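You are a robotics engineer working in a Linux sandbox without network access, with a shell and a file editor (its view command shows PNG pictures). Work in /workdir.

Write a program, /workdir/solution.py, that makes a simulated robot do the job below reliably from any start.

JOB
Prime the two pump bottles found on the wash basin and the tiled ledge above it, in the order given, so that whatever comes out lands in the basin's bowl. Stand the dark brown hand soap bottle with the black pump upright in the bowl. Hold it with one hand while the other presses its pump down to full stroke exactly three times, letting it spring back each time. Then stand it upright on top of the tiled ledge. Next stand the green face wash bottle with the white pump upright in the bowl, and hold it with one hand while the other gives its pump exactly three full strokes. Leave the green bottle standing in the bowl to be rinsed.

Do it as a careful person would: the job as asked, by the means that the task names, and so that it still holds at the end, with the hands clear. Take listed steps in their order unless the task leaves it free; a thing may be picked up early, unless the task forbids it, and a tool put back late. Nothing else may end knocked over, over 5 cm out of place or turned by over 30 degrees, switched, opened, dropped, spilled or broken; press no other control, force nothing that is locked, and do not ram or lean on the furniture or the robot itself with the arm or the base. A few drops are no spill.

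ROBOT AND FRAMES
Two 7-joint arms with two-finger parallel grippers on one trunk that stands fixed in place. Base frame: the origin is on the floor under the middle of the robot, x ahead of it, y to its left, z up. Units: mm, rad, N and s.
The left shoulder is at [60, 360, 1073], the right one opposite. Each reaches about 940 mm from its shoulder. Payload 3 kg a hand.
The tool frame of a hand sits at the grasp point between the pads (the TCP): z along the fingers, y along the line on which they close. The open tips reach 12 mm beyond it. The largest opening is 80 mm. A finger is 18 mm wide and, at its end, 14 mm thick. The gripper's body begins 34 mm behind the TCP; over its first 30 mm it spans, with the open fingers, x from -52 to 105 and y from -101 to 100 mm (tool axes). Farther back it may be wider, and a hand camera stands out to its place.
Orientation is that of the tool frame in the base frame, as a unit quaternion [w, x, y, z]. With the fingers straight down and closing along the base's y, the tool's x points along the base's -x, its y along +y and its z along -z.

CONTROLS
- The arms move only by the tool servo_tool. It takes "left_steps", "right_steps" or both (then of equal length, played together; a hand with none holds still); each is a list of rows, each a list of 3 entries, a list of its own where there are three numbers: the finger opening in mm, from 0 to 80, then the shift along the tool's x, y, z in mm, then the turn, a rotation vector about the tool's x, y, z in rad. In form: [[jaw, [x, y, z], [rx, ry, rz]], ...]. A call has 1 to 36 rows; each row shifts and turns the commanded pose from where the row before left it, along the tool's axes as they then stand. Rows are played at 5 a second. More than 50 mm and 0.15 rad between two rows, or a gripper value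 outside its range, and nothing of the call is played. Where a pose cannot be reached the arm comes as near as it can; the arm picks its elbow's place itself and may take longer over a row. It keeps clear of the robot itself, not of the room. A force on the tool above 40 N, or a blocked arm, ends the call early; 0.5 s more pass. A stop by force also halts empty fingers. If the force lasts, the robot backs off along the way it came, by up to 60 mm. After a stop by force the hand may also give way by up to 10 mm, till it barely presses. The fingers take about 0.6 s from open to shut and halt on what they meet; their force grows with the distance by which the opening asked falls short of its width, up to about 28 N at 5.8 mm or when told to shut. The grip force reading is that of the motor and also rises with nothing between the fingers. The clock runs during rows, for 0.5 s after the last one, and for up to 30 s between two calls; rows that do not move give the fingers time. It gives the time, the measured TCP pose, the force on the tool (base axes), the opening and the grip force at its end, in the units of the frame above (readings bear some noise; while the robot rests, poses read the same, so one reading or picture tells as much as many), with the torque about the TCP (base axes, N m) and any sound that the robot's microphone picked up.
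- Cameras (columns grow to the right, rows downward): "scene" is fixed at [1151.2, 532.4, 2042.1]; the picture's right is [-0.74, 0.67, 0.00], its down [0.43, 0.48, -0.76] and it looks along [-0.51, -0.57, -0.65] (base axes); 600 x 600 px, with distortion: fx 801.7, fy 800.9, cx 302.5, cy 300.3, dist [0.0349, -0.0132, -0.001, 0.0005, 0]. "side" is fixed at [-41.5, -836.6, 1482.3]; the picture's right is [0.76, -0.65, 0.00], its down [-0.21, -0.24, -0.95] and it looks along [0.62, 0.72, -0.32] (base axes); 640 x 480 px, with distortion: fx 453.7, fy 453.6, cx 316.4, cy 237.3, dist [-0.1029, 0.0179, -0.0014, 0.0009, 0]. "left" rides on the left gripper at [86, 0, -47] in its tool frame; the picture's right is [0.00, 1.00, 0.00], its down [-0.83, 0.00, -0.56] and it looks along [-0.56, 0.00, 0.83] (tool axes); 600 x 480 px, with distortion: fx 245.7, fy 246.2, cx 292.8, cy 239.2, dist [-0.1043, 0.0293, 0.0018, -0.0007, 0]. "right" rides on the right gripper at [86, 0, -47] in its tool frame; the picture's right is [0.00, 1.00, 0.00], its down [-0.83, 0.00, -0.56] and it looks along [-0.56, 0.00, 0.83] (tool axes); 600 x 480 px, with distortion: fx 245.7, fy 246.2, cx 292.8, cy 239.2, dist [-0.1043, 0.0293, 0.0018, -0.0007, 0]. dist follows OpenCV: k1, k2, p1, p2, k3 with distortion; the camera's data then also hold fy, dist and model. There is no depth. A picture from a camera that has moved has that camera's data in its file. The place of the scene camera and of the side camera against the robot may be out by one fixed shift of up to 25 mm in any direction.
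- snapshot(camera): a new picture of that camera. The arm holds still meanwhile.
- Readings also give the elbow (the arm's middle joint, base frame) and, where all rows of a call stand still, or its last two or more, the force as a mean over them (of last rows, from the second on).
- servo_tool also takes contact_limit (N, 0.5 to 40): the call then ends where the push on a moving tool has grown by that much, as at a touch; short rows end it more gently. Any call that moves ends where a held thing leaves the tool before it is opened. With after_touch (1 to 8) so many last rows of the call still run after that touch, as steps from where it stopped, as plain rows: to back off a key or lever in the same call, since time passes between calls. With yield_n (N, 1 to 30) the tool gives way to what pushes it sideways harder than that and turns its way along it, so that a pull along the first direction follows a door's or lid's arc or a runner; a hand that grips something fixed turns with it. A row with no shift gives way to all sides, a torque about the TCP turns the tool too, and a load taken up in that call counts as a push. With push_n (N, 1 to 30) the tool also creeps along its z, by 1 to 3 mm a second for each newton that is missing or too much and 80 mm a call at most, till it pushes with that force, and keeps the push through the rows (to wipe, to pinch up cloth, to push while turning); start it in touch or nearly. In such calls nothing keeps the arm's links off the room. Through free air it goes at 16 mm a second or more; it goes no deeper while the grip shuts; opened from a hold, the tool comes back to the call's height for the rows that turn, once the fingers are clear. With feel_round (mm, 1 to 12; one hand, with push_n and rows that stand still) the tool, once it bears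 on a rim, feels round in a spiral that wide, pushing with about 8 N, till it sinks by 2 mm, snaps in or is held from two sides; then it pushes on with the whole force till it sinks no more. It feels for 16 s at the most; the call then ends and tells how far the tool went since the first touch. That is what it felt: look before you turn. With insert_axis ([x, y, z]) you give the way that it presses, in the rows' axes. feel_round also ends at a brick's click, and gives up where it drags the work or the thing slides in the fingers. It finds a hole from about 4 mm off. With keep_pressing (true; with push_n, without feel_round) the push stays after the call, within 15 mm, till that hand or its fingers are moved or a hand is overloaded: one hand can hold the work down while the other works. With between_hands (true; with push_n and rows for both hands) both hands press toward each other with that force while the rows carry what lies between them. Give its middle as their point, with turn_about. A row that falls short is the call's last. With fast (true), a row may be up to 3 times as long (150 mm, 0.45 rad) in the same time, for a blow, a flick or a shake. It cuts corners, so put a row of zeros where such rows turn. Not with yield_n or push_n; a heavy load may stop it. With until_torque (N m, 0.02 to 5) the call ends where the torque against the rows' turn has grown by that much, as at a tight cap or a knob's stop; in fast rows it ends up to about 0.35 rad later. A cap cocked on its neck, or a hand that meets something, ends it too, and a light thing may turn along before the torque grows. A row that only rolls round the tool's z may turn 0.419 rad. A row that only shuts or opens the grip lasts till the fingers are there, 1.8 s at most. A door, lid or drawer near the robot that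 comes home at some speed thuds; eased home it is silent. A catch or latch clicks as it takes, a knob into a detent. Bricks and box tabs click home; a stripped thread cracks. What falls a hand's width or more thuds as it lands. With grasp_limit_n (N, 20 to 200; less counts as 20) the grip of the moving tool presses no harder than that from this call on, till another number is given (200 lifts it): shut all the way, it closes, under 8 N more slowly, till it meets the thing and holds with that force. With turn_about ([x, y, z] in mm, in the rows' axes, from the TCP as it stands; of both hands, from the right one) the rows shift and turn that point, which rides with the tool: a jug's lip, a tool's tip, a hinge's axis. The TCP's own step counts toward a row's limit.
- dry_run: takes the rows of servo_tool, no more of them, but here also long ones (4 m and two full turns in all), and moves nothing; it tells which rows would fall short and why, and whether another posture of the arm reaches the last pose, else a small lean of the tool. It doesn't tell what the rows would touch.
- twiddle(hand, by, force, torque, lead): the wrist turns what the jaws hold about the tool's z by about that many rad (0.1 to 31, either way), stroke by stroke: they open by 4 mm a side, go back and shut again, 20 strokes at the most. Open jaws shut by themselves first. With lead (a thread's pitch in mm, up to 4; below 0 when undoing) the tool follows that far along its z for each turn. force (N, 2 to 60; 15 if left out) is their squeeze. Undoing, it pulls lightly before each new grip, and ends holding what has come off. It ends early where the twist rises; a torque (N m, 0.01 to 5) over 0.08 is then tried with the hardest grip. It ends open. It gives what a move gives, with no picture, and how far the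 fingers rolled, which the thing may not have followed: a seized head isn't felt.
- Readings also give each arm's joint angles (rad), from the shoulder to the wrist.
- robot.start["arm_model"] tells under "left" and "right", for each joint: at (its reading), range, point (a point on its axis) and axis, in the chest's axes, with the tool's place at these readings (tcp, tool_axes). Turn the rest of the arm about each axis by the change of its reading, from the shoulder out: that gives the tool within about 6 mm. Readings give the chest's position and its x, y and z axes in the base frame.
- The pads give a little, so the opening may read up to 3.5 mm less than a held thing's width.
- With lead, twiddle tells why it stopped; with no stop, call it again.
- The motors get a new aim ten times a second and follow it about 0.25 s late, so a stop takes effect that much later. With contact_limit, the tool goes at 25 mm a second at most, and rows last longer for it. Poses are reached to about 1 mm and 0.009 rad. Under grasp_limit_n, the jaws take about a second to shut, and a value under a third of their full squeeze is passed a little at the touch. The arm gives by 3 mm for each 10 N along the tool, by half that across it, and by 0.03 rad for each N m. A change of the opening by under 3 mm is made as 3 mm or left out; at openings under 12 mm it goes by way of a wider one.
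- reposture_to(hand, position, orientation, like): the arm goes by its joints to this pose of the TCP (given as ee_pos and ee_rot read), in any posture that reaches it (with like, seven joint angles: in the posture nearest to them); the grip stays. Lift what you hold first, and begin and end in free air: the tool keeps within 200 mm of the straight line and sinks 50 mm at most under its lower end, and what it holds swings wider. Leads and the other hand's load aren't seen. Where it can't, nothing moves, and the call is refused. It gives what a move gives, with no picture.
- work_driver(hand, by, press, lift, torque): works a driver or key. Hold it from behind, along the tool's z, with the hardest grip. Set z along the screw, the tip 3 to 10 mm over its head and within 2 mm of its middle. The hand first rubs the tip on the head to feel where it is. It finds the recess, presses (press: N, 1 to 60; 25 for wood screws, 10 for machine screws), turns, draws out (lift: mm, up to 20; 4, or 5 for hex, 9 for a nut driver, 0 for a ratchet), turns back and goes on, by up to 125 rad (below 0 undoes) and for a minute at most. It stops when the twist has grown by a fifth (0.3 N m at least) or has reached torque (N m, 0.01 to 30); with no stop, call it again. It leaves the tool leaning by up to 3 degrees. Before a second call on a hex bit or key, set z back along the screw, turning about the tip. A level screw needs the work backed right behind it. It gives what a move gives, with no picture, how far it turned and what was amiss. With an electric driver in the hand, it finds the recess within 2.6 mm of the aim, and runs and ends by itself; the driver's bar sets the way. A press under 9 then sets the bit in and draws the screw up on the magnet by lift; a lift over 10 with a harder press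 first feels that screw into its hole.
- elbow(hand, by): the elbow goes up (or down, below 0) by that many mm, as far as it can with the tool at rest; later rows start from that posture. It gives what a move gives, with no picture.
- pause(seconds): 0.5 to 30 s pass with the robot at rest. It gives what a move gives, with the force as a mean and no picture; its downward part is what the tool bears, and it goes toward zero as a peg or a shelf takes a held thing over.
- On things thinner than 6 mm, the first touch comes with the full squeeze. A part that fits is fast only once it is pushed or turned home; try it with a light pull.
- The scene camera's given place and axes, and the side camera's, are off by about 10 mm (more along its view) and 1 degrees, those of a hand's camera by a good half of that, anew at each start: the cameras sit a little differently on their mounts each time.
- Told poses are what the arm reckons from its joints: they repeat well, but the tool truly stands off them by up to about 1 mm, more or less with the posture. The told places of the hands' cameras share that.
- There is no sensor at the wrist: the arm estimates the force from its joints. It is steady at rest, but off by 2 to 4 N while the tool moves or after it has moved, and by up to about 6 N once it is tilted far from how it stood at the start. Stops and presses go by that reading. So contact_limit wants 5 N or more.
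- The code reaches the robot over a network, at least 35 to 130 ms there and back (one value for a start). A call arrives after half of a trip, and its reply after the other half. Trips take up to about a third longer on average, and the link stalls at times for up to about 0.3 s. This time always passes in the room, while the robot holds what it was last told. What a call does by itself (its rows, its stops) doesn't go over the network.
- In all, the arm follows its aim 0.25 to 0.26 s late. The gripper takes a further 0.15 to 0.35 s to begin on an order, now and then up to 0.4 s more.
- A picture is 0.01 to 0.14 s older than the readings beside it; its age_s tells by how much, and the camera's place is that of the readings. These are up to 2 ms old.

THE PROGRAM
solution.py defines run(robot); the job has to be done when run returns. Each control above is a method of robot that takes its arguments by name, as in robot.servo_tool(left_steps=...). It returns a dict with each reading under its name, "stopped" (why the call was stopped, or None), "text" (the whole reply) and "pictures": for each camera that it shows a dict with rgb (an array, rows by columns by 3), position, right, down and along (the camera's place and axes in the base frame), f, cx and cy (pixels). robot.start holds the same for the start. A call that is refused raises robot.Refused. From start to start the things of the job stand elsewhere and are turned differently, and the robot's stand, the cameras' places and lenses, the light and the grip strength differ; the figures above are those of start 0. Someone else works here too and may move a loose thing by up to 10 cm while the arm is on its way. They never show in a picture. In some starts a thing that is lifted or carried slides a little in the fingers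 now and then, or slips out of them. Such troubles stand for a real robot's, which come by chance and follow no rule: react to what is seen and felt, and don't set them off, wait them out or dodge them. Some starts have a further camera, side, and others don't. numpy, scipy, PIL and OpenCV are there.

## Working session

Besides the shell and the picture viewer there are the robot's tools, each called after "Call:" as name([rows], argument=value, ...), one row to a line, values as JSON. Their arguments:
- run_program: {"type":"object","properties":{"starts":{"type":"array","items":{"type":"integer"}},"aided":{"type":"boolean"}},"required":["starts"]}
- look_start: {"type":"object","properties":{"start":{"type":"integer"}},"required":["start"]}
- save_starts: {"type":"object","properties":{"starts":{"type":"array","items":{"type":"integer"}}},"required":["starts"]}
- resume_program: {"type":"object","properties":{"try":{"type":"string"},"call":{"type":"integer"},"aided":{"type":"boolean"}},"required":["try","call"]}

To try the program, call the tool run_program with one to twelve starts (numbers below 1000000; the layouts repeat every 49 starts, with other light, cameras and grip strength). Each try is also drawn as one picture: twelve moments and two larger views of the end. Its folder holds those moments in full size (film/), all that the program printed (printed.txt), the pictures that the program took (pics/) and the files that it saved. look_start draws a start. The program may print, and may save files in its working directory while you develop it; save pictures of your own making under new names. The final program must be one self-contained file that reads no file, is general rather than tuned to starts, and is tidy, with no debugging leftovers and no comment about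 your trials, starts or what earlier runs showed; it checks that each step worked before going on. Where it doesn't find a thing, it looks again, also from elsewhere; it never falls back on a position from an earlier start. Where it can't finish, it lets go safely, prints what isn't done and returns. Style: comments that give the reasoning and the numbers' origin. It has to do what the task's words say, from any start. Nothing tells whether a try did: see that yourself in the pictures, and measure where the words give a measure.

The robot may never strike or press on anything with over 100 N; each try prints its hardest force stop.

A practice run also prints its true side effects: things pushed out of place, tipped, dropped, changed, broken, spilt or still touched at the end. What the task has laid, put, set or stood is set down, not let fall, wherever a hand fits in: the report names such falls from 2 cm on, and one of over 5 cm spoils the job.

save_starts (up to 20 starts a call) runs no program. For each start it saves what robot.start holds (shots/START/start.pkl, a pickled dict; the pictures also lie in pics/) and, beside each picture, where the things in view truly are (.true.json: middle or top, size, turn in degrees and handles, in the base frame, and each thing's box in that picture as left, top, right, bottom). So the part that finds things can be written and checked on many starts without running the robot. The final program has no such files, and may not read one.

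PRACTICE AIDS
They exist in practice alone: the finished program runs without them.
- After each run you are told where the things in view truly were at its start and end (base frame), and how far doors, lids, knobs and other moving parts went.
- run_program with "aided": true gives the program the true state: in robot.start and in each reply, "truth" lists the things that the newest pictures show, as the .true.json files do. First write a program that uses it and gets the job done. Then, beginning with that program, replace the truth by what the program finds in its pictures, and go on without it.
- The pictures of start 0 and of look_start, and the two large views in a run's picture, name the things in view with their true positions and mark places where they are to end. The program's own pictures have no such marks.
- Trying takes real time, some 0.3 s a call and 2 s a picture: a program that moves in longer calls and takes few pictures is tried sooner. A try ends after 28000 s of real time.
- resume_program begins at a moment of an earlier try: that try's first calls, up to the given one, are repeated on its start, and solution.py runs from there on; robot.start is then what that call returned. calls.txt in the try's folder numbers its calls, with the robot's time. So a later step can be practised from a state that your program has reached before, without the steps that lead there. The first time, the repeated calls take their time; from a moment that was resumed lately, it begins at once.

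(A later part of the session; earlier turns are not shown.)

```bash
cd /workdir && cat src/1_base.py src/2_world.py
```

```text
"""Prime two pump bottles in a wash basin with a two-armed robot.

The program finds the basin and the bottles in its pictures, and plans every
move against a model of the arms and of the fittings round the basin.  Each
bottle is stood in the bowl and let go, then held by its collar with one hand,
nozzle pointing away from that hand, while the other hand presses the pump.

Units are mm, rad and N.  Poses are 4 x 4 matrices in the base frame unless a
name or comment says otherwise.  Two more frames are used:
  room:   origin on the floor under the middle of the bowl, u towards the wall,
          v to the left along it, z up;
  bottle: origin in the middle of its foot, x along its nozzle, z up.
"""
from collections import namedtuple

import cv2
import numpy as np
from scipy.ndimage import map_coordinates
from scipy.optimize import least_squares, minimize
from scipy.spatial.transform import Rotation

HANDS = ("left", "right")
OTHER = {"left": "right", "right": "left"}
UP = np.array([0.0, 0.0, 1.0])
inv, norm, rad = np.linalg.inv, np.linalg.norm, np.radians


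class Setback(Exception):
    """A step went wrong in a way that a fresh look and a new plan may mend."""


class GiveUp(Exception):
    """The job can't be finished safely."""


# ---------------------------------------------------------------- geometry

def rot(axis, angle):
    """Rotation matrices about axis 0, 1 or 2, for any array of angles."""
    angle = np.asarray(angle, float)
    i, j = (axis + 1) % 3, (axis + 2) % 3
    R = np.zeros(angle.shape + (3, 3))
    R[..., axis, axis] = 1
    R[..., i, i] = R[..., j, j] = np.cos(angle)
    R[..., j, i] = np.sin(angle)
    R[..., i, j] = -R[..., j, i]
    return R


def pose(R=np.eye(3), p=(0, 0, 0)):
    R, p = np.asarray(R, float), np.asarray(p, float)
    T = np.zeros(np.broadcast_shapes(R.shape[:-2], p.shape[:-1]) + (4, 4))
    T[..., :3, :3], T[..., :3, 3], T[..., 3, 3] = R, p, 1
    return T


def shifted(T, by):
    return pose(p=by) @ T


def backed(T, mm):
    """The tool pose T drawn back along its fingers."""
    return T @ pose(p=(0, 0, -mm))


def apply(T, points):
    """Points (n, 3) moved by one pose, or by each of a stack of poses."""
    offset = T[..., None, :3, 3] if T.ndim > 2 else T[:3, 3]
    return np.asarray(points, float) @ np.swapaxes(T[..., :3, :3], -1, -2) + offset


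def unit(v):
    v = np.asarray(v, float)
    return v / norm(v, axis=-1, keepdims=True)


def wrap(angle):
    return (angle + np.pi) % (2 * np.pi) - np.pi


def heading(T):
    return np.arctan2(T[..., 1, 0], T[..., 0, 0])


def turn_between(A, B):
    """Rotation vector, in base axes, that takes pose A to pose B by less than half a turn."""
    R = B[..., :3, :3] @ np.swapaxes(A[..., :3, :3], -1, -2)
    axis = np.stack([R[..., 2, 1] - R[..., 1, 2], R[..., 0, 2] - R[..., 2, 0], R[..., 1, 0] - R[..., 0, 1]], -1)
    length = norm(axis, axis=-1, keepdims=True) + 1e-12
    return axis / length * np.arctan2(length, np.trace(R, axis1=-2, axis2=-1)[..., None] - 1)


def span(A, B):
    """Length of the way between two poses; a turn of 1 rad counts as 250 mm."""
    return max(norm(B[:3, 3] - A[:3, 3]), 250 * norm(turn_between(A, B)))


def between(A, B, count):
    """count evenly spaced poses on the straight way from A (left out) to B."""
    turn = Rotation.from_rotvec(turn_between(A, B) / count).as_matrix()
    shift, poses = (B[..., :3, 3] - A[..., :3, 3]) / count, [A]
    for _ in range(count):
        poses.append(pose(turn @ poses[-1][..., :3, :3], poses[-1][..., :3, 3] + shift))
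    return poses[1:]


def combos(*values):
    """Every combination of the values, as one flat array for each."""
    return [a.ravel() for a in np.meshgrid(*values, indexing="ij")]


def ring(radius, z, count):
    a = np.arange(count) * 2 * np.pi / count
    return np.c_[radius * np.cos(a), radius * np.sin(a), np.full(count, z)]


# -------------------------------------------------------------- kinematics
# Link lengths and joint ranges are those of robot.start["arm_model"], written as
# modified Denavit-Hartenberg rows (a, d, alpha) for the right arm.  The left arm
# is its mirror image at the same joint readings.

LINKS = [pose(rot(0, rad(alpha))) @ pose(p=(a, 0, d)) for a, d, alpha in
         [(0, 333, 0), (0, 0, -90), (0, 316, 90), (82.5, 0, 90), (-82.5, 384, -90), (0, 0, 90), (88, 0, 90)]]
FLANGE = pose(rot(2, 0.75 * np.pi), (0, 0, 207))
FOOT = pose(p=(60, -360, 740))
SHOULDER = (FOOT @ LINKS[0])[:3, 3]
MIRROR = np.diag([1.0, -1, 1, 1])
Q_SIGN = np.array([1.0, 1, 1, -1, 1, -1, 1])
Q_ZERO = np.array([0, 0, 0, 0, 0, np.pi, np.pi / 4])
# The elbow is straight at 0.47 rad, so that is taken as its lower end.
Q_LOW = np.array([-2.86, -1.72, -2.86, 0.47, -2.86, -0.57, -3.64])
Q_HIGH = np.array([2.86, 1.72, 2.86, 3.03, 2.86, 3.12, 2.07])
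JOINT_ROOM = 0.17       # plans keep this far from the ends, since the arm may stray from the foreseen posture


def frames(hand, q):
    """Poses (n, 9, 4, 4) of the foot, the seven links and the tool."""
    angles = np.atleast_2d(q) * Q_SIGN + Q_ZERO
    F = np.empty((len(angles), 9, 4, 4))
    F[:, 0] = FOOT
    for i in range(7):
        F[:, i + 1] = F[:, i] @ LINKS[i] @ pose(rot(2, angles[:, i]))
    F[:, 8] = F[:, 7] @ FLANGE
    if hand == "left":
        F = MIRROR @ F
        F[:, 8] = F[:, 8] @ MIRROR
    return F


def tool_pose(hand, q):
    return frames(hand, q)[0, 8]


def joint_room(q):
    return np.minimum(q - Q_LOW, Q_HIGH - q).min(-1)


def postures(hand, T, rng, samples=24):
    """Joint readings that reach the tool poses T (n, 4, 4), and the index of each one's pose.

    With the last joint fixed the arm has a closed solution: the wrist's distance from
    the shoulder gives the elbow, its direction the joints 5 and 6, the rest the shoulder.
    """
    if hand == "left":
        T = MIRROR @ T @ MIRROR
    spread = (np.arange(samples) + rng.random((len(T), 1))) / samples
    t7 = Q_LOW[6] + spread * (Q_HIGH[6] - Q_LOW[6]) + Q_ZERO[6]
    wrist = T[:, None] @ inv(FLANGE) @ pose(rot(2, -t7)) @ inv(LINKS[6])
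    d = np.einsum("...ji,...j->...i", wrist[..., :3, :3], SHOULDER - wrist[..., :3, 3])
    x, y, z = np.moveaxis(d, -1, 0)
    upper, fore, offset = 316, 384, 82.5
    a, b = np.hypot(upper, offset), np.hypot(fore, offset)
    found = []
    with np.errstate(invalid="ignore", divide="ignore"):
        t4 = -(np.arctan2(offset, upper) + np.arctan2(offset, fore)
               + np.arccos(((d * d).sum(-1) - a * a - b * b) / (2 * a * b)))
        across = offset - offset * np.cos(t4) - upper * np.sin(t4)
        lean = np.arcsin((offset * np.sin(t4) - upper * np.cos(t4) - fore) / np.hypot(x, y))
        for t6 in (lean, np.pi - lean):
            t6 = (t6 - np.arctan2(y, x) + 1) % (2 * np.pi) - 1
            t5 = np.arctan2(z / across, (np.cos(t6) * x - np.sin(t6) * y) / across)
            R = wrist[..., :3, :3]
            for link, angle in ((5, t6), (4, t5), (3, t4)):
                R = R @ rot(2, -angle) @ LINKS[link][:3, :3].T
            for k in (1, -1):
                angles = [np.arctan2(k * R[..., 1, 2], k * R[..., 0, 2]), k * np.arccos(R[..., 2, 2]),
                          np.arctan2(k * R[..., 2, 1], -k * R[..., 2, 0]), t4, t5, t6, t7]
                found.append((np.stack(angles, -1) - Q_ZERO) * Q_SIGN)
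    Q = np.concatenate(found, 1)
    usable = joint_room(Q) > JOINT_ROOM
    return Q[usable], np.nonzero(usable)[0]


def jacobian(q):
    """The right tool's poses, and its motion (n, 7, 6) for each joint; 300 mm count as 1 rad."""
    F = frames("right", q)
    axes = F[:, 1:8, :3, 2] * Q_SIGN[:, None]
    return F[:, 8], np.concatenate([np.cross(axes, F[:, 8:, :3, 3] - F[:, 1:8, :3, 3]) / 300, axes], 2)


def least_change(J, motion):
    return (J @ np.linalg.solve(np.swapaxes(J, 1, 2) @ J + 1e-4 * np.eye(6), motion[..., None]))[..., 0]


def follow(hand, q, way, counts):
    """Foresee the joints while servo_tool takes the tool straight from pose to pose of way.

    servo_tool makes the least joint change for each bit of the way; this does the same in
    counts steps to a leg, by the midpoint rule.  It takes n start postures and n poses for each
    leg.  Returns the joints (n, steps, 7) and, for each start, the least room to a joint's end,
    which is below 0 where the arm can't follow.
    """
    if hand == "left":
        way = [MIRROR @ T @ MIRROR for T in way]
    q = np.array(np.broadcast_to(q, (len(way[0]), 7)))
    last, track, room = frames("right", q)[:, 8], [q], np.full(len(q), np.inf)
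    for goal, count in zip(way, counts):
        for T in between(last, goal, count):
            q, live = q.copy(), np.nonzero(room > 0)[0]
            if len(live):
                here, J = jacobian(q[live])
                miss = np.c_[(T[live, :3, 3] - here[:, :3, 3]) / 300, turn_between(here, T[live])]
                first = least_change(J, miss)
                step = least_change(jacobian(q[live] + first / 2)[1], miss)
                q[live] += step
                # Near a singular posture the two guesses differ, or the joints have to race.
                wild = (norm(step - first, axis=1) > 0.12) | (norm(step, axis=1) > 5 * norm(miss, axis=1) + 0.02)
                room[live] = np.minimum(room[live], np.where(wild, -1, joint_room(q[live])))
            track.append(q)
        last = goal
    return np.stack(track, 1), room

# ------------------------------------------------------- shapes and clearance
# The robot and the bottles are covered with balls (x, y, z, radius), the fittings with
# boxes and upright posts.  Sizes were measured in close pictures, the bowl's by touch.

# Balls in the links' frames, some 8 mm larger than the links.
LINK_BALLS = {
    0: [(0, 0, 70, 85), (-80, 0, 50, 85)],
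    1: [(0, -75, 0, 62), (0, -20, 0, 64), (0, 0, -130, 68)],
    2: [(0, 0, 20, 64), (0, 0, 75, 62), (0, -80, 15, 66), (0, -155, 0, 66)],
    3: [(0, 0, -85, 66), (40, 25, -30, 64), (82, 58, 0, 62), (82, 10, 0, 63)],
    4: [(0, 0, 10, 63), (0, 0, 58, 62), (-45, 40, 25, 64), (-82, 85, 0, 66)],
    5: [(0, 0, -220, 65), (0, 45, -180, 56), (0, 75, -140, 44), (0, 85, -100, 42), (0, 90, -55, 46),
        (0, 82, 0, 57), (0, 35, 0, 57)],
    6: [(0, 0, 5, 56), (45, 10, 5, 56), (88, 42, 0, 54), (88, 5, 0, 53), (88, -28, 0, 52)],
    7: [(0, 0, 72, 51), (42, 42, 83, 36)]}
ARM_LINK = np.array([link for link, balls in LINK_BALLS.items() for _ in balls])
ARM_BALLS = np.array([ball for balls in LINK_BALLS.values() for ball in balls], float)
# The gripper's body tapers to a palm 32 mm thick; then its camera, the camera's stalk,
# and the box on the other side.
PALM_BALLS = np.array(
    [(x, y, -45.5, 12) for x in (-5, 5) for y in np.linspace(-89, 89, 16)]
    + [(0, y, -64, 24) for y in np.linspace(-78, 78, 9)]
    + [(0, y, -88, 33 - abs(y) / 9) for y in np.linspace(-78, 78, 7)]
    + [(0, y, -110, 24) for y in (-75, 75)]
    + [(92, 0, -66, 23), (68, 0, -79, 11), (50, 0, -86, 11), (-38, 0, -55, 21), (-38, 0, -72, 21)])
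# One finger, with y counted from the face of its pad.
FINGER_BALLS = np.array([(-3, 7, 5, 7), (3, 7, 5, 7), (-3, 7, -3, 7), (3, 7, -3, 7), (-3, 12, -12, 8),
                         (3, 12, -12, 8), (0, 15, -21, 11), (0, 15, -30, 11.5)])


def hand_balls(jaw):
    finger = FINGER_BALLS + (0, jaw / 2, 0, 0)
    return np.r_[PALM_BALLS, finger, finger * (1, -1, 1, 1)]


def moved(T, balls):
    centres = apply(T, balls[:, :3])
    return np.concatenate([centres, np.broadcast_to(balls[:, 3:], centres.shape[:-1] + (1,))], -1)


def arm_balls(F):
    links = F[:, ARM_LINK, :3]
    centres = np.einsum("nsij,sj->nsi", links[..., :3], ARM_BALLS[:, :3]) + links[..., 3]
    return np.concatenate([centres, np.broadcast_to(ARM_BALLS[:, 3:], centres.shape[:-1] + (1,))], -1)


def robot_balls(hand, q, jaw):
    F = frames(hand, q)
    return np.concatenate([arm_balls(F), moved(F[:, 8], hand_balls(jaw))], 1)


def ball_gap(A, B):
    """Least gap between each set of balls in A (n, a, 4) and the balls B (b, 4) or (n, b, 4)."""
    A, B = A.astype("f4"), B.astype("f4")
    a, b = A[..., :3], B[..., :3]
    square = (a * a).sum(-1)[..., None] + (b * b).sum(-1)[..., None, :] - 2 * a @ np.swapaxes(b, -1, -2)
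    return ((np.sqrt(np.abs(square)) - B[..., None, :, 3]).min(-1) - A[..., 3]).min(-1)


def box(u0, u1, v0, v1, z0, z1):
    """A solid is its middle, its half sizes and the radius by which its plan is rounded out."""
    return (u0 + u1) / 2, (v0 + v1) / 2, (z0 + z1) / 2, (u1 - u0) / 2, (v1 - v0) / 2, (z1 - z0) / 2, 0


def post(u, v, radius, z0, z1):
    return u, v, (z0 + z1) / 2, 0, 0, (z1 - z0) / 2, radius


def solid_gap(centres, radii, solids):
    """Least gap between each set of balls (n, a) and the solids."""
    centres, solids = centres.astype("f4"), solids.astype("f4")
    u, v, z = (np.maximum(np.abs(centres[..., i, None] - solids[:, i]) - solids[:, 3 + i], 0) for i in range(3))
    flat = np.maximum(np.sqrt(u * u + v * v) - solids[:, 6], 0)
    return (np.sqrt((flat * flat + z * z).min(-1)) - radii).min(-1)


BOWL_Z, DECK_Z, LEDGE_Z = 766.5, 880.0, 1195.0      # the three levels on which bottles stand
WALL_U = 290.0                                      # the tiled wall, and the ledge's front edge
DRAIN = np.array([35.0, 0.0])
FITTINGS = np.array([
    box(WALL_U, 900, -1150, 412, 0, LEDGE_Z), box(495, 900, -2000, 2000, 0, 2500),
    box(455, 900, -300, 330, 1270, 2100),           # mirror
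    box(290, 900, 360, 1600, 1270, 2200),           # wall cabinet with its handles
    box(-290, 900, 470, 2000, 0, 895), box(20, 900, 510, 2000, 0, 1170),    # counter, things on it
    box(-150, 900, -1500, -1000, 0, 2500),          # shower curtain
    box(275, 900, -740, -480, 900, 1150),           # flush plate
    # The basin: its floor, and its sloping sides as two steps, the upper one being rim and deck.
    box(-197, 290, -300, 300, 600, BOWL_Z),
    box(-197, -110, -300, 300, 600, 820), box(105, 290, -300, 300, 600, 820),
    box(-197, 290, -300, -165, 600, 820), box(-197, 290, 165, 300, 600, 820),
    box(-197, -145, -300, 300, 600, DECK_Z), box(135, 290, -300, 300, 600, DECK_Z),
    box(-197, 290, -300, -230, 600, DECK_Z), box(-197, 290, 230, 300, 600, DECK_Z),
    # The tap's body, spout and lever, and the plug on the deck.
    post(238, 12, 23, 880, 1015), box(125, 238, -6, 30, 932, 963), box(150, 238, -2, 26, 1005, 1018),
    post(240, 245, 28, 880, 910),
    # What stands at the ledge's two ends: spray bottle, boxes, basket and plaster box.
    post(436, -269, 17, 1195, 1293), box(400, 500, -432, -322, 1195, 1305),
    box(325, 500, -1150, -535, 1195, 1420), box(330, 400, 290, 405, 1195, 1270)])
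# In the base frame: the robot's own table and mast, and the room behind it, which no camera shows.
ROBOT_STAND = np.array([box(-200, 165, -480, 480, 680, 740), box(-175, -65, -55, 55, 740, 1750),
                        box(-2000, -330, -2000, 2000, 0, 2500)])


class Bottle:
    """Shape of one pump bottle, in the bottle frame, and where it was last seen."""

    STROKE = 11.0

    def __init__(self, name, half_axes, long_axis, shoulder, collar, top, nozzle):
        self.name, self.half_axes, self.long_axis = name, half_axes, long_axis
        self.shoulder, self.collar, self.top, self.nozzle = shoulder, collar, top, nozzle
        self.pose = None
        (long, short), (low, high, neck) = half_axes, collar
        oval = rot(2, long_axis)
        columns = [oval @ (x, 0, 0) for x in {long - short, short - long}]
        self.body_balls = np.array(
            [(*(c + (0, 0, z)), short) for c in columns for z in np.linspace(short, low + 1 - short, 5)]
            + [(*(oval @ (p * (long - 8, short - 8, 1))), 8) for p in ring(1, 8, 8)]
            + [(0, 0, (low + high) / 2, neck)])
        self.pump_balls = np.array(
            [(0, 0, top - 9, 9)] + [(*p, 5.5) for p in ring(neck - 6.5, top - 5, 6)]
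            + [(f * nozzle, 0, top - drop, 4.5) for f, drop in ((0.45, 4), (0.6, 4), (0.76, 5), (0.92, 9))])
        self.balls = np.r_[self.body_balls, self.pump_balls]


def the_bottles():
    """collar is its lower edge, upper edge and radius; nozzle is its reach from the axis."""
    return (Bottle("hand soap", half_axes=(34, 24.5), long_axis=rad(-28), shoulder=94,
                   collar=(121, 138, 13.3), top=168, nozzle=42),
            Bottle("face wash", half_axes=(32, 32), long_axis=0, shoulder=87,
                   collar=(113, 131, 14.5), top=160, nozzle=39))


class Obstacles:
    """The fittings, at the room's pose, and some balls: bottles and an arm that stands still."""

    def __init__(self, room, *balls):
        self.room, self.to_room = room, inv(room)
        self.balls = np.concatenate([np.array([[0, 0, 0, 1.0]]), *balls])

    def plus(self, *balls):
        return Obstacles(self.room, self.balls, *balls)

    def gap(self, balls):
        """Least gap for each set of balls (n, a, 4); in batches, which keeps the arrays small."""
        gaps = [np.empty(0)]
        for i in range(0, len(balls), 64):
            B = balls[i:i + 64]
            centres, radii = B[..., :3], B[..., 3]
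            gaps.append(np.minimum.reduce([solid_gap(centres @ self.to_room[:3, :3].T + self.to_room[:3, 3], radii, FITTINGS),
                                           solid_gap(centres, radii, ROBOT_STAND), ball_gap(B, self.balls)]))
        return np.concatenate(gaps)

    def hand_gap(self, T, jaw):
        return self.gap(moved(T, hand_balls(jaw)))

    def arm_gap(self, hand, q, load=None):
        """Gap of the links to the obstacles, and of wrist, gripper and load to their own arm."""
        F = frames(hand, q)
        arm = arm_balls(F)
        front = [arm[:, ARM_LINK >= 6], moved(F[:, 8], PALM_BALLS[32:])]
        if load is not None:
            front.append(moved(F[:, 8], load))
        own = ball_gap(np.concatenate(front, 1), arm[:, ARM_LINK <= 3])
        return np.minimum(self.gap(arm[:, ARM_LINK >= 2]), own)

    def whole_gap(self, hand, q, jaw):
        return np.minimum(self.arm_gap(hand, q), self.hand_gap(frames(hand, q)[:, 8], jaw))
```

```bash
cd /workdir && cat src/3_plan.py src/4_arms.py
```

```text
# ----------------------------------------------------------------- planning
# Every move is a chain of straight lines made by servo_tool, whose joints follow() foresees;
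# reposture_to is not used, since it picks its way itself and doesn't see the room.  A visit
# goes from the parking place to a "stage" in free air, on to a stand-off and straight to its
# target.  Many ways are drawn at random, and ranked by a merit that is mainly clearance in mm.

PAD_MIDDLE = 3.0        # the pads reach from 6 mm behind the TCP to 12 mm beyond it
STAND_OFF = 85.0        # from here the hand's camera sees the whole bottle before the grip
LEAST_GAP = 3.0         # about the error of a place found from near by
FREE_AIR = 30.0         # least clearance on the way between parking place and stage
HOVER = 22.0            # a bottle is lowered by touch from here: more than a collar can slide in the pads
# An idle arm is folded back over its own shoulder, fingers down, the wrist's joints in mid-range.
PARKED = np.array([0, -0.9, 0, 1.9, 0, 2.14, -0.8])

Grips = namedtuple("Grips", "tool jaw width bearing merit")
Visits = namedtuple("Visits", "index way track jaw merit")
Transfer = namedtuple("Transfer", "hand visit tool width carry away merit")
Priming = namedtuple("Priming", "hand hold press bearing merit")


def aimed(bearing, tilt, roll):
    """Tool axes with level jaws, pointing along bearing and tilt below the level.

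    With roll 0 the hand's camera is underneath, with roll pi it is on top.
    """
    return rot(2, bearing) @ rot(1, np.pi / 2 + tilt) @ rot(2, roll)


def subset(table, which):
    return type(table)(*(column[which] for column in table))


def grips_on(bottle):
    """Ways to take the bottle, as tool poses in the bottle frame, that touch nothing else of it.

    The collar is best: it is round and slim, and the bottle hangs upright from it.  Where the
    nozzle is in the way of that, the body is taken, an oval one across its flat sides.
    """
    (long, short), (low, high, neck) = bottle.half_axes, bottle.collar
    around, middle = rad(np.arange(0, 360, 10)), (low + high) / 2
    flat = around if long == short else bottle.long_axis + rad([-8, 0, 8, 172, 180, 188])
    kinds = [  # bearings, height of the pads, how far they stay short of the axis, opening, width, merit
        (around, middle + 2.5, 0, 58, 2 * neck, 6), (around, middle + 2.5, 0, 38, 2 * neck, 0),
        (flat, bottle.shoulder - 8, 3, 80, 2 * short, 0)]
    parts = []
    for bearings, height, short_by, jaw, width, merit in kinds:
        bearing, tilt, roll = combos(bearings, rad(np.arange(0, 51, 10)), [0, np.pi])
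        tool = backed(pose(aimed(bearing, tilt, roll), height * UP), PAD_MIDDLE + short_by)
        gap = np.minimum.reduce(
            [ball_gap(moved(backed(tool, mm), hand_balls(jaw)), bottle.balls) for mm in (0, 12, 24, 36)]
            + [ball_gap(moved(tool, hand_balls(width)), bottle.pump_balls)])
        same = np.ones(len(tool))
        kind = Grips(tool, jaw * same, width * same, bearing, merit + 1.5 * np.minimum(gap, 8) - 4 * tilt)
        parts.append(subset(kind, gap > LEAST_GAP))
    return Grips(*map(np.concatenate, zip(*parts)))


def by_jaw(measure, T, jaws):
    """measure(poses, jaw) for poses that each have an opening of their own."""
    gaps = np.empty(len(T))
    for jaw in np.unique(jaws):
        gaps[jaws == jaw] = measure(T[jaws == jaw], jaw)
    return gaps


def best_of_each(group, merit, count):
    """Indices of the count highest merits within each group."""
    order = np.lexsort((-merit, group))
    rank = np.arange(len(order)) - np.searchsorted(group[order], group[order])
    return order[rank < count]


def posture_merit(arm_gap, room):
    return np.minimum(arm_gap, 45) / 4 + 20 * np.minimum(room, 0.55)


class Planner:
    """Plans in a room of known pose, from the arms' joints as they stand."""

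    TRAVEL = (4,) * 6       # steps checked on each leg of the way to a stage,
    INWARD = (4, 5)         # and from there to the stand-off and to the target

    def __init__(self, room, joints, rng):
        self.room, self.joints, self.rng = room, joints, rng
        self.empty = Obstacles(room)

    def among(self, bottles):
        return self.empty.plus(*(moved(b.pose, b.balls) for b in bottles if b.pose is not None))

    def around(self, hand, bottles):
        """Obstacles for a hand: the room, these bottles and the other arm."""
        return self.among(bottles).plus(robot_balls(OTHER[hand], self.joints(OTHER[hand]), 80)[0])

    def stages(self, T):
        """A pose in free air near each T: higher, and farther from the wall."""
        away = self.rng.uniform((-90, -30, 30), (-10, 30, 110), (len(T), 3))
        return shifted(T, away @ self.room[:3, :3].T)

    def travels(self, hand, guides, bend=0.35):
        """Ways that take the tool where it would go if the joints went to the guides on bent lines.

        The arm will end in another posture than its guide, but its wrist turns the right way round.
        """
        start, share = self.joints(hand), np.linspace(0, 1, len(self.TRAVEL) + 1)[1:, None, None]
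        bends = self.rng.normal(0, bend, guides.shape) * self.rng.uniform(0, 2, (len(guides), 1))
        return [frames(hand, q)[:, 8] for q in start + share * (guides - start) + np.sin(np.pi * share) * bends]

    def guides(self, hand, T, count):
        """Up to count postures for each pose T, the nearer to the present one the likelier."""
        Q, index = postures(hand, T, self.rng, samples=10)
        keep = best_of_each(index, self.rng.uniform(0, 2, len(Q)) - norm(Q - self.joints(hand), axis=1), count)
        return Q[keep], index[keep]

    @staticmethod
    def along(measure, track):
        return measure(track.reshape(-1, *track.shape[2:])).reshape(track.shape[:2])

    def homeward(self, hand, obstacles):
        """A clear way to the parking place or, failing that, a part of the way there; else None."""
        start = self.joints(hand)
        for part in (1, 0.5, 0.2):
            guides = start + part * (PARKED - start) + self.rng.normal(0, 0.3, (700, 7)) * (part < 1)
            way = self.travels(hand, guides, bend=0.5 * part)
            track, room = follow(hand, start, way, self.TRAVEL)
            off = norm(track[:, -1] - PARKED, axis=1)
            able = np.nonzero(room > min(JOINT_ROOM, joint_room(start) - 0.02))[0]
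            able = able[np.argsort(off[able])[:300]]
            if not len(able):
                continue
            gaps = self.along(lambda q: obstacles.whole_gap(hand, q, 80), track[able])
            # Out of a tight spot the clearance has to grow only step by step.
            spare = (gaps - np.minimum(gaps[:, :1] - 3 + 3 * np.arange(gaps.shape[1]), FREE_AIR))[:, 1:].min(1)
            merit = np.minimum(spare, 25) - 30 * off[able] + 20 * np.minimum(room[able], 0.55)
            best = np.argmax(np.where(spare > 0, merit, -np.inf))
            if spare[best] > 0:
                return [T[able[best]] for T in way]
        return None

    def arm_fits(self, hand, way, obstacles):
        """Whether the arm, from its joints as they stand, can follow the way and stays clear."""
        counts = [int(span(a, b) / 25) + 1 for a, b in zip([tool_pose(hand, self.joints(hand))] + way, way)]
        track, room = follow(hand, self.joints(hand), [T[None] for T in way], counts)
        return room[0] > 0.03 and obstacles.arm_gap(hand, track[0, 1:]).min() > 0

    def inner_gaps(self, hand, track, jaws, obstacles, target):
        """Least gaps of hand and arm along tracks (n, steps, 7) from a stage to a target.

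        The target's own balls count only up to the stand-off: grips_on has seen to the rest.
        """
        n, steps = track.shape[:2]
        tools = frames(hand, track.reshape(-1, 7))[:, 8].reshape(n, steps, 4, 4)
        outer, with_target = self.INWARD[0] + 1, obstacles.plus(target)
        hand_gap = np.c_[
            self.along(lambda T: by_jaw(with_target.hand_gap, T, np.repeat(jaws, outer)), tools[:, :outer]),
            self.along(lambda T: by_jaw(obstacles.hand_gap, T, np.repeat(jaws, steps - outer)), tools[:, outer:])]
        return hand_gap.min(1), self.along(lambda q: with_target.arm_gap(hand, q), track).min(1)

    def visits(self, hand, T, near, jaws, obstacles, target, count, tries=1500):
        """Up to count ways to each of the poses T, by way of a stage and of near.

        Each has the index of its pose, its own poses (n, 8, 4, 4), its joints, opening and merit.
        """
        able = np.nonzero(np.minimum(by_jaw(obstacles.hand_gap, T, jaws),
                                     by_jaw(obstacles.hand_gap, near, jaws)) > LEAST_GAP)[0]
        index = np.repeat(able, int(np.clip(tries / 3 / max(len(able), 1), 1, 6)))
        stages, with_target = self.stages(near[index]), obstacles.plus(target)
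        staged = with_target.hand_gap(stages, 80) > FREE_AIR
        guides, which = self.guides(hand, stages[staged], 3)
        index = index[staged][which]
        way = self.travels(hand, guides) + [near[index], T[index]]
        track, room = follow(hand, self.joints(hand), way, self.TRAVEL + self.INWARD)
        way, at_stage = np.stack(way, 1), sum(self.TRAVEL)

        # The cheap tests come first.
        keep = np.nonzero(room > JOINT_ROOM)[0]
        gap = with_target.arm_gap(hand, track[keep, -1])
        keep, merit = keep[gap > LEAST_GAP], posture_merit(gap, room[keep])[gap > LEAST_GAP]
        keep = keep[best_of_each(index[keep], merit, 3 * count)]
        hand_gap, arm_gap = self.inner_gaps(hand, track[keep, at_stage:], jaws[index[keep]], obstacles, target)
        clear = np.minimum(hand_gap, arm_gap) > LEAST_GAP
        keep, merit = keep[clear], (2 * np.minimum(hand_gap, 14) + posture_merit(arm_gap, room[keep]))[clear]
        gap = self.along(lambda q: with_target.whole_gap(hand, q, 80), track[keep, 1:at_stage + 1]).min(1)
        keep, merit = keep[gap > FREE_AIR], (merit + np.minimum(gap, 60) / 6)[gap > FREE_AIR]
        best = best_of_each(index[keep], merit, count)
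        keep = keep[best]
        return Visits(index[keep], way[keep], track[keep], jaws[index[keep]], merit[best])

    def primings(self, bottle, at, others, any_nozzle=False):
        """Ways to hold the bottle, standing at pose at, with one hand and press it with the other.

        The nozzle has to point away from the holding hand, so that the squirt falls in the bowl.
        With any_nozzle, the bottle may still be turned to suit.  The best comes first.
        """
        low, high, neck = bottle.collar
        bearing, tilt, roll = combos(rad(np.arange(0, 360, 20) if any_nozzle else np.arange(-80, 81, 10)),
                                     rad([10, 20, 30]), [0, np.pi])
        holds = at @ backed(pose(aimed(bearing, tilt, roll), ((low + high) / 2 + 2.5) * UP), PAD_MIDDLE)
        aside = np.zeros(len(holds)) if any_nozzle else np.abs(bearing)
        # The shut fingertips press, upright or leaning; their lowest edge is rounded by 4 mm.
        turn, lean, roll = combos(rad(np.arange(0, 360, 30)), rad([90, 72, 55]), [0, np.pi])
        R = aimed(turn, lean, roll)
        edge = np.c_[-5 * np.sign(np.round(R[:, 2, 0], 3)), np.zeros(len(R)), np.full(len(R), 8)]
        presses = at @ pose(R, (bottle.top + 4 - bottle.STROKE) * UP - np.einsum("nij,nj->ni", R, edge))
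        target, found = moved(at, bottle.body_balls if any_nozzle else bottle.balls), []
        tries = 500 if any_nozzle else 1500
        for hand in HANDS:
            other = OTHER[hand]
            hold = self.visits(hand, holds, backed(holds, STAND_OFF), np.full(len(holds), 58),
                               self.around(hand, others), target, 2, tries)
            if not len(hold.index):
                continue
            press = self.visits(other, presses, shifted(presses, 60 * UP), np.zeros(len(presses)),
                                self.among(others), target, 3, tries)
            if not len(press.index):
                continue
            down, above = (robot_balls(other, press.track[:, step], 0) for step in (-1, -1 - self.INWARD[1]))
            for i, held in enumerate(robot_balls(hand, hold.track[:, -1], 2 * neck)):
                # The two pairs of fingers are near each other by design, and are left out.
                gap = np.minimum.reduce([ball_gap(down[:, :-16], held), ball_gap(down[:, -16:], held[:-16]),
                                         ball_gap(above, held)])
                merit = press.merit + 12 * lean[press.index] + 1.2 * np.minimum(gap, 28)
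                for j in np.argsort(-np.where(gap > 12, merit, -np.inf))[:min(6, np.sum(gap > 12))]:
                    if ball_gap(robot_balls(other, press.track[j, :sum(self.TRAVEL) + 1], 0), held).min() > FREE_AIR:
                        h = hold.index[i]
                        found.append(Priming(hand, subset(hold, i), subset(press, j), heading(at) + bearing[h],
                                             hold.merit[i] + merit[j] - 8 * tilt[h] - 5 * aside[h]))
                        break
        return sorted(found, key=lambda priming: -priming.merit)

    def bowl_places(self, bottle, others):
        """Bottle poses in the bowl from which it can be primed, and their merits.

        The spots lie beside the drain, and so far inside the flat floor (200 x 300 mm) that
        the nozzle's tip is over it whichever way it points.
        """
        places, merits, nozzles = [], [], rad(np.arange(0, 360, 10))
        for u, v in ((-40, 0), (-30, -55), (-30, 55), (10, -80), (10, 80)):
            at = self.room @ pose(p=(u, v, BOWL_Z))
            ways = self.primings(bottle, at, others, any_nozzle=True)
            if ways:
                aside = np.abs(wrap(nozzles[:, None] - [way.bearing for way in ways]))
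                merit = np.where(aside < rad(55), [way.merit for way in ways] - 5 * aside, -np.inf).max(1)
                places.append(pose(rot(2, nozzles), at[:3, 3])[np.isfinite(merit)])
                merits.append(merit[np.isfinite(merit)])
        if not places:
            raise GiveUp("the hands can't both reach into the bowl")
        return np.concatenate(places), np.concatenate(merits)

    def ledge_places(self, others):
        """Bottle poses on the ledge's free stretch, well in from its edge and away from other bottles."""
        u, v, nozzle = combos([345, 360], np.arange(-300, 241, 20), rad(np.arange(0, 360, 10)))
        places = self.room @ pose(rot(2, nozzle), np.c_[u, v, np.full(len(u), LEDGE_Z)])
        # Half a gripper, 100 mm, and a nozzle have to fit in beside the bottle that is taken next.
        apart = np.full(len(u), 200.0)
        for other in others:
            if other.pose is not None:
                apart = np.minimum(apart, norm(places[:, :3, 3] - other.pose[:3, 3], axis=1))
        return places[apart > 130], (apart - 200)[apart > 130] / 3

    def spare_places(self, bottle, others):
        """Roomy places on the level where the bottle stands, with its nozzle turned from the robot.

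        A bottle that is hemmed in can be taken only by grips that don't suit the bowl;
        it is then stood here first.
        """
        level = bottle.pose[2, 3]
        if level > DECK_Z + 50:
            places, merits = self.ledge_places(others)
        else:
            u, v = ([222], [-230, -200, -170, -140, 150]) if level > DECK_Z - 50 else ([-40, -20], [-90, -50, 50, 90])
            u, v, nozzle = combos(u, v, rad(np.arange(0, 360, 10)))
            places, merits = self.room @ pose(rot(2, nozzle), np.c_[u, v, np.full(len(u), level)]), 0
        return places, merits - 40 * np.maximum(np.abs(wrap(heading(places))) - rad(60), 0)

    def carry_ways(self, start, end):
        """Random ways between bottle poses: lift, off the ledge or deck, over the place, down."""
        n, rng, to_room = len(end), self.rng, inv(self.room)
        a, b = np.tile((to_room @ start)[:3, 3], (n, 1)), (to_room @ end)[:, :3, 3]
        lift = a + (-12 if a[0, 2] > DECK_Z - 50 else 0, 0, 35)
        over = b + np.outer(np.where(b[:, 2] > DECK_Z, 45, rng.uniform(45, 160, n)), UP)
        high, low = np.where(lift[:, 2:] > over[:, 2:], lift, over), np.where(lift[:, 2:] > over[:, 2:], over, lift)
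        via = high + rng.uniform(0, 1, (n, 1)) * (low - high) * (1, 1, 0) + rng.uniform((-60, -50, 0), (0, 50, 30), (n, 3))
        via[:, 0] = np.minimum(via[:, 0], rng.uniform(80, 220, n))
        turn = wrap(heading(end) - heading(start))
        halfway = heading(start) + turn * rng.uniform(0, 1, n)
        return [pose(start[:3, :3], apply(self.room, lift)), pose(rot(2, halfway), apply(self.room, via)),
                pose(end[:, :3, :3], apply(self.room, over)), end]

    def transfer(self, bottle, places, place_merits, others, tries=3000):
        """The best way found to take the bottle and stand it at one of the places, or None."""
        grips, best = grips_on(bottle), None
        T, target = bottle.pose @ grips.tool, moved(bottle.pose, bottle.balls)
        for hand in HANDS:
            obstacles = self.around(hand, others)
            visits = self.visits(hand, T, backed(T, STAND_OFF), grips.jaw, obstacles, target, 2, 2500)
            if not len(visits.index):
                continue
            # Pair grips with places at random, the better ones more often.
            g, merit = visits.index, visits.merit + grips.merit[visits.index]
            i, j = (self.rng.choice(len(m), 4 * tries, p=w / w.sum())
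                    for m in (merit, place_merits) for w in [np.exp((m - m.max()) / 8)])
            end = places[j] @ grips.tool[g[i]]
            wrist = apply(end, [(0, 0, -207)])[:, 0] * (1, 1 if hand == "right" else -1, 1)
            turn = np.abs(wrap(heading(places[j]) - heading(bottle.pose)))
            keep = np.nonzero((norm(wrist - SHOULDER, axis=1) < 790) & (turn < 2.4))[0][:2 * tries]
            keep = keep[by_jaw(obstacles.hand_gap, end[keep], visits.jaw[i[keep]]) > 8][:tries]
            i, j, turn = i[keep], j[keep], turn[keep]
            tool, jaws = grips.tool[g[i]], visits.jaw[i]
            carry = [B @ tool for B in self.carry_ways(bottle.pose, places[j])]
            away = [backed(carry[-1], STAND_OFF), self.stages(backed(carry[-1], STAND_OFF))]
            steps = (2, 12, 12, 4)
            joints, room = follow(hand, visits.track[i, -1], carry + away, steps + self.INWARD[::-1])
            score = merit[i] + place_merits[j] + 20 * np.minimum(room, 0.55) - 3 * turn
            for k in [k for k in np.argsort(-score) if room[k] > JOINT_ROOM][:400]:
                # What the checks below add is at most 24 for the hand and load and 11 for the arm.
                if best is not None and score[k] + 35 < best.merit + 2:
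                    break
                held, free = joints[k, :sum(steps) + 1], joints[k, sum(steps):]
                load, tools = moved(inv(tool[k]), bottle.balls), frames(hand, held)[:, 8]
                gap = min(obstacles.hand_gap(tools, grips.width[g[i[k]]]).min(),
                          obstacles.gap(moved(tools[steps[0]:-steps[-1]], load)).min())
                if gap < LEAST_GAP:
                    continue
                placed = moved(places[j[k]], bottle.balls)
                hand_gap, arm_gap = self.inner_gaps(hand, free[None, ::-1], jaws[k:k + 1], obstacles, placed)
                gap, arm_gap = min(gap, hand_gap[0]), min(arm_gap[0], obstacles.arm_gap(hand, held, load).min())
                total = score[k] + 1.2 * min(gap, 20) + min(arm_gap, 45) / 4
                if (min(gap, arm_gap) > LEAST_GAP and (best is None or total > best.merit)
                        and obstacles.plus(placed).whole_gap(hand, free[-1], 80)[0] > FREE_AIR):
                    best = Transfer(hand, subset(visits, i[k]), tool[k], grips.width[g[i[k]]],
                                    [T[k] for T in carry], [T[k] for T in away], total)
        return best

# ------------------------------------------------------------------- moving

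TRAVEL_STEP = 32.0      # mm to a row in free air: 160 mm and 0.64 rad a second


class Arms:
    """The robot's controls, and the readings that they gave last."""

    def __init__(self, robot):
        self.robot, self.readings = robot, dict(robot.start)
        self.jaw = {hand: 80.0 for hand in HANDS}

    def call(self, name, **arguments):
        try:
            reply = getattr(self.robot, name)(**arguments)
        except self.robot.Refused as refusal:
            raise Setback(f"{name} was refused: {refusal}") from None
        self.readings.update(reply)
        return reply

    def joints(self, hand):
        return np.array(self.readings[hand + "_joint angles"], float)

    def tool(self, hand):
        w, x, y, z = self.readings[hand + "_ee_rot"]
        return pose(Rotation.from_quat([x, y, z, w]).as_matrix(), self.readings[hand + "_ee_pos"])

    def opening(self, hand):
        return self.readings[hand + "_opening"]

    def lift_force(self, hand):
        """Upward force on the tool."""
        return self.readings[hand + "_wrist_force"][2]

    def picture(self, camera):
        return self.call("snapshot", camera=camera)["pictures"][camera]

    def play(self, hand, steps, **limits):
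        """Play pose steps, each in the tool's own axes; returns why that was stopped, or None."""
        rows = [[self.jaw[hand], step[:3, 3].tolist(), Rotation.from_matrix(step[:3, :3]).as_rotvec().tolist()]
                for step in steps]
        for i in range(0, len(rows), 36):
            stopped = self.call("servo_tool", **{hand + "_steps": rows[i:i + 36]}, **limits)["stopped"]
            if stopped:
                return stopped
        return None

    def set_jaw(self, hand, jaw):
        """The fingers need up to 0.75 s to begin and 0.6 s to move: six rows and the call's half second."""
        self.jaw[hand] = float(jaw)
        self.play(hand, [pose()] * 6)

    def try_glide(self, hand, way, step=20.0, **limits):
        """Go in straight lines through the poses, step mm (or step / 250 rad) to a row."""
        poses = [self.tool(hand)]
        for goal in way:
            poses += between(poses[-1], goal, int(span(poses[-1], goal) / step) + 1)
        return self.play(hand, [inv(a) @ b for a, b in zip(poses, poses[1:])], **limits)

    def glide(self, hand, way, step=20.0, **limits):
        """As try_glide, but the last pose has to be reached."""
        stopped = self.try_glide(hand, way, step, **limits)
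        miss = norm(self.tool(hand)[:3, 3] - way[-1][:3, 3])
        if stopped or miss > 12:
            raise Setback(f"the {hand} hand stayed {miss:.0f} mm short: {stopped}")
```

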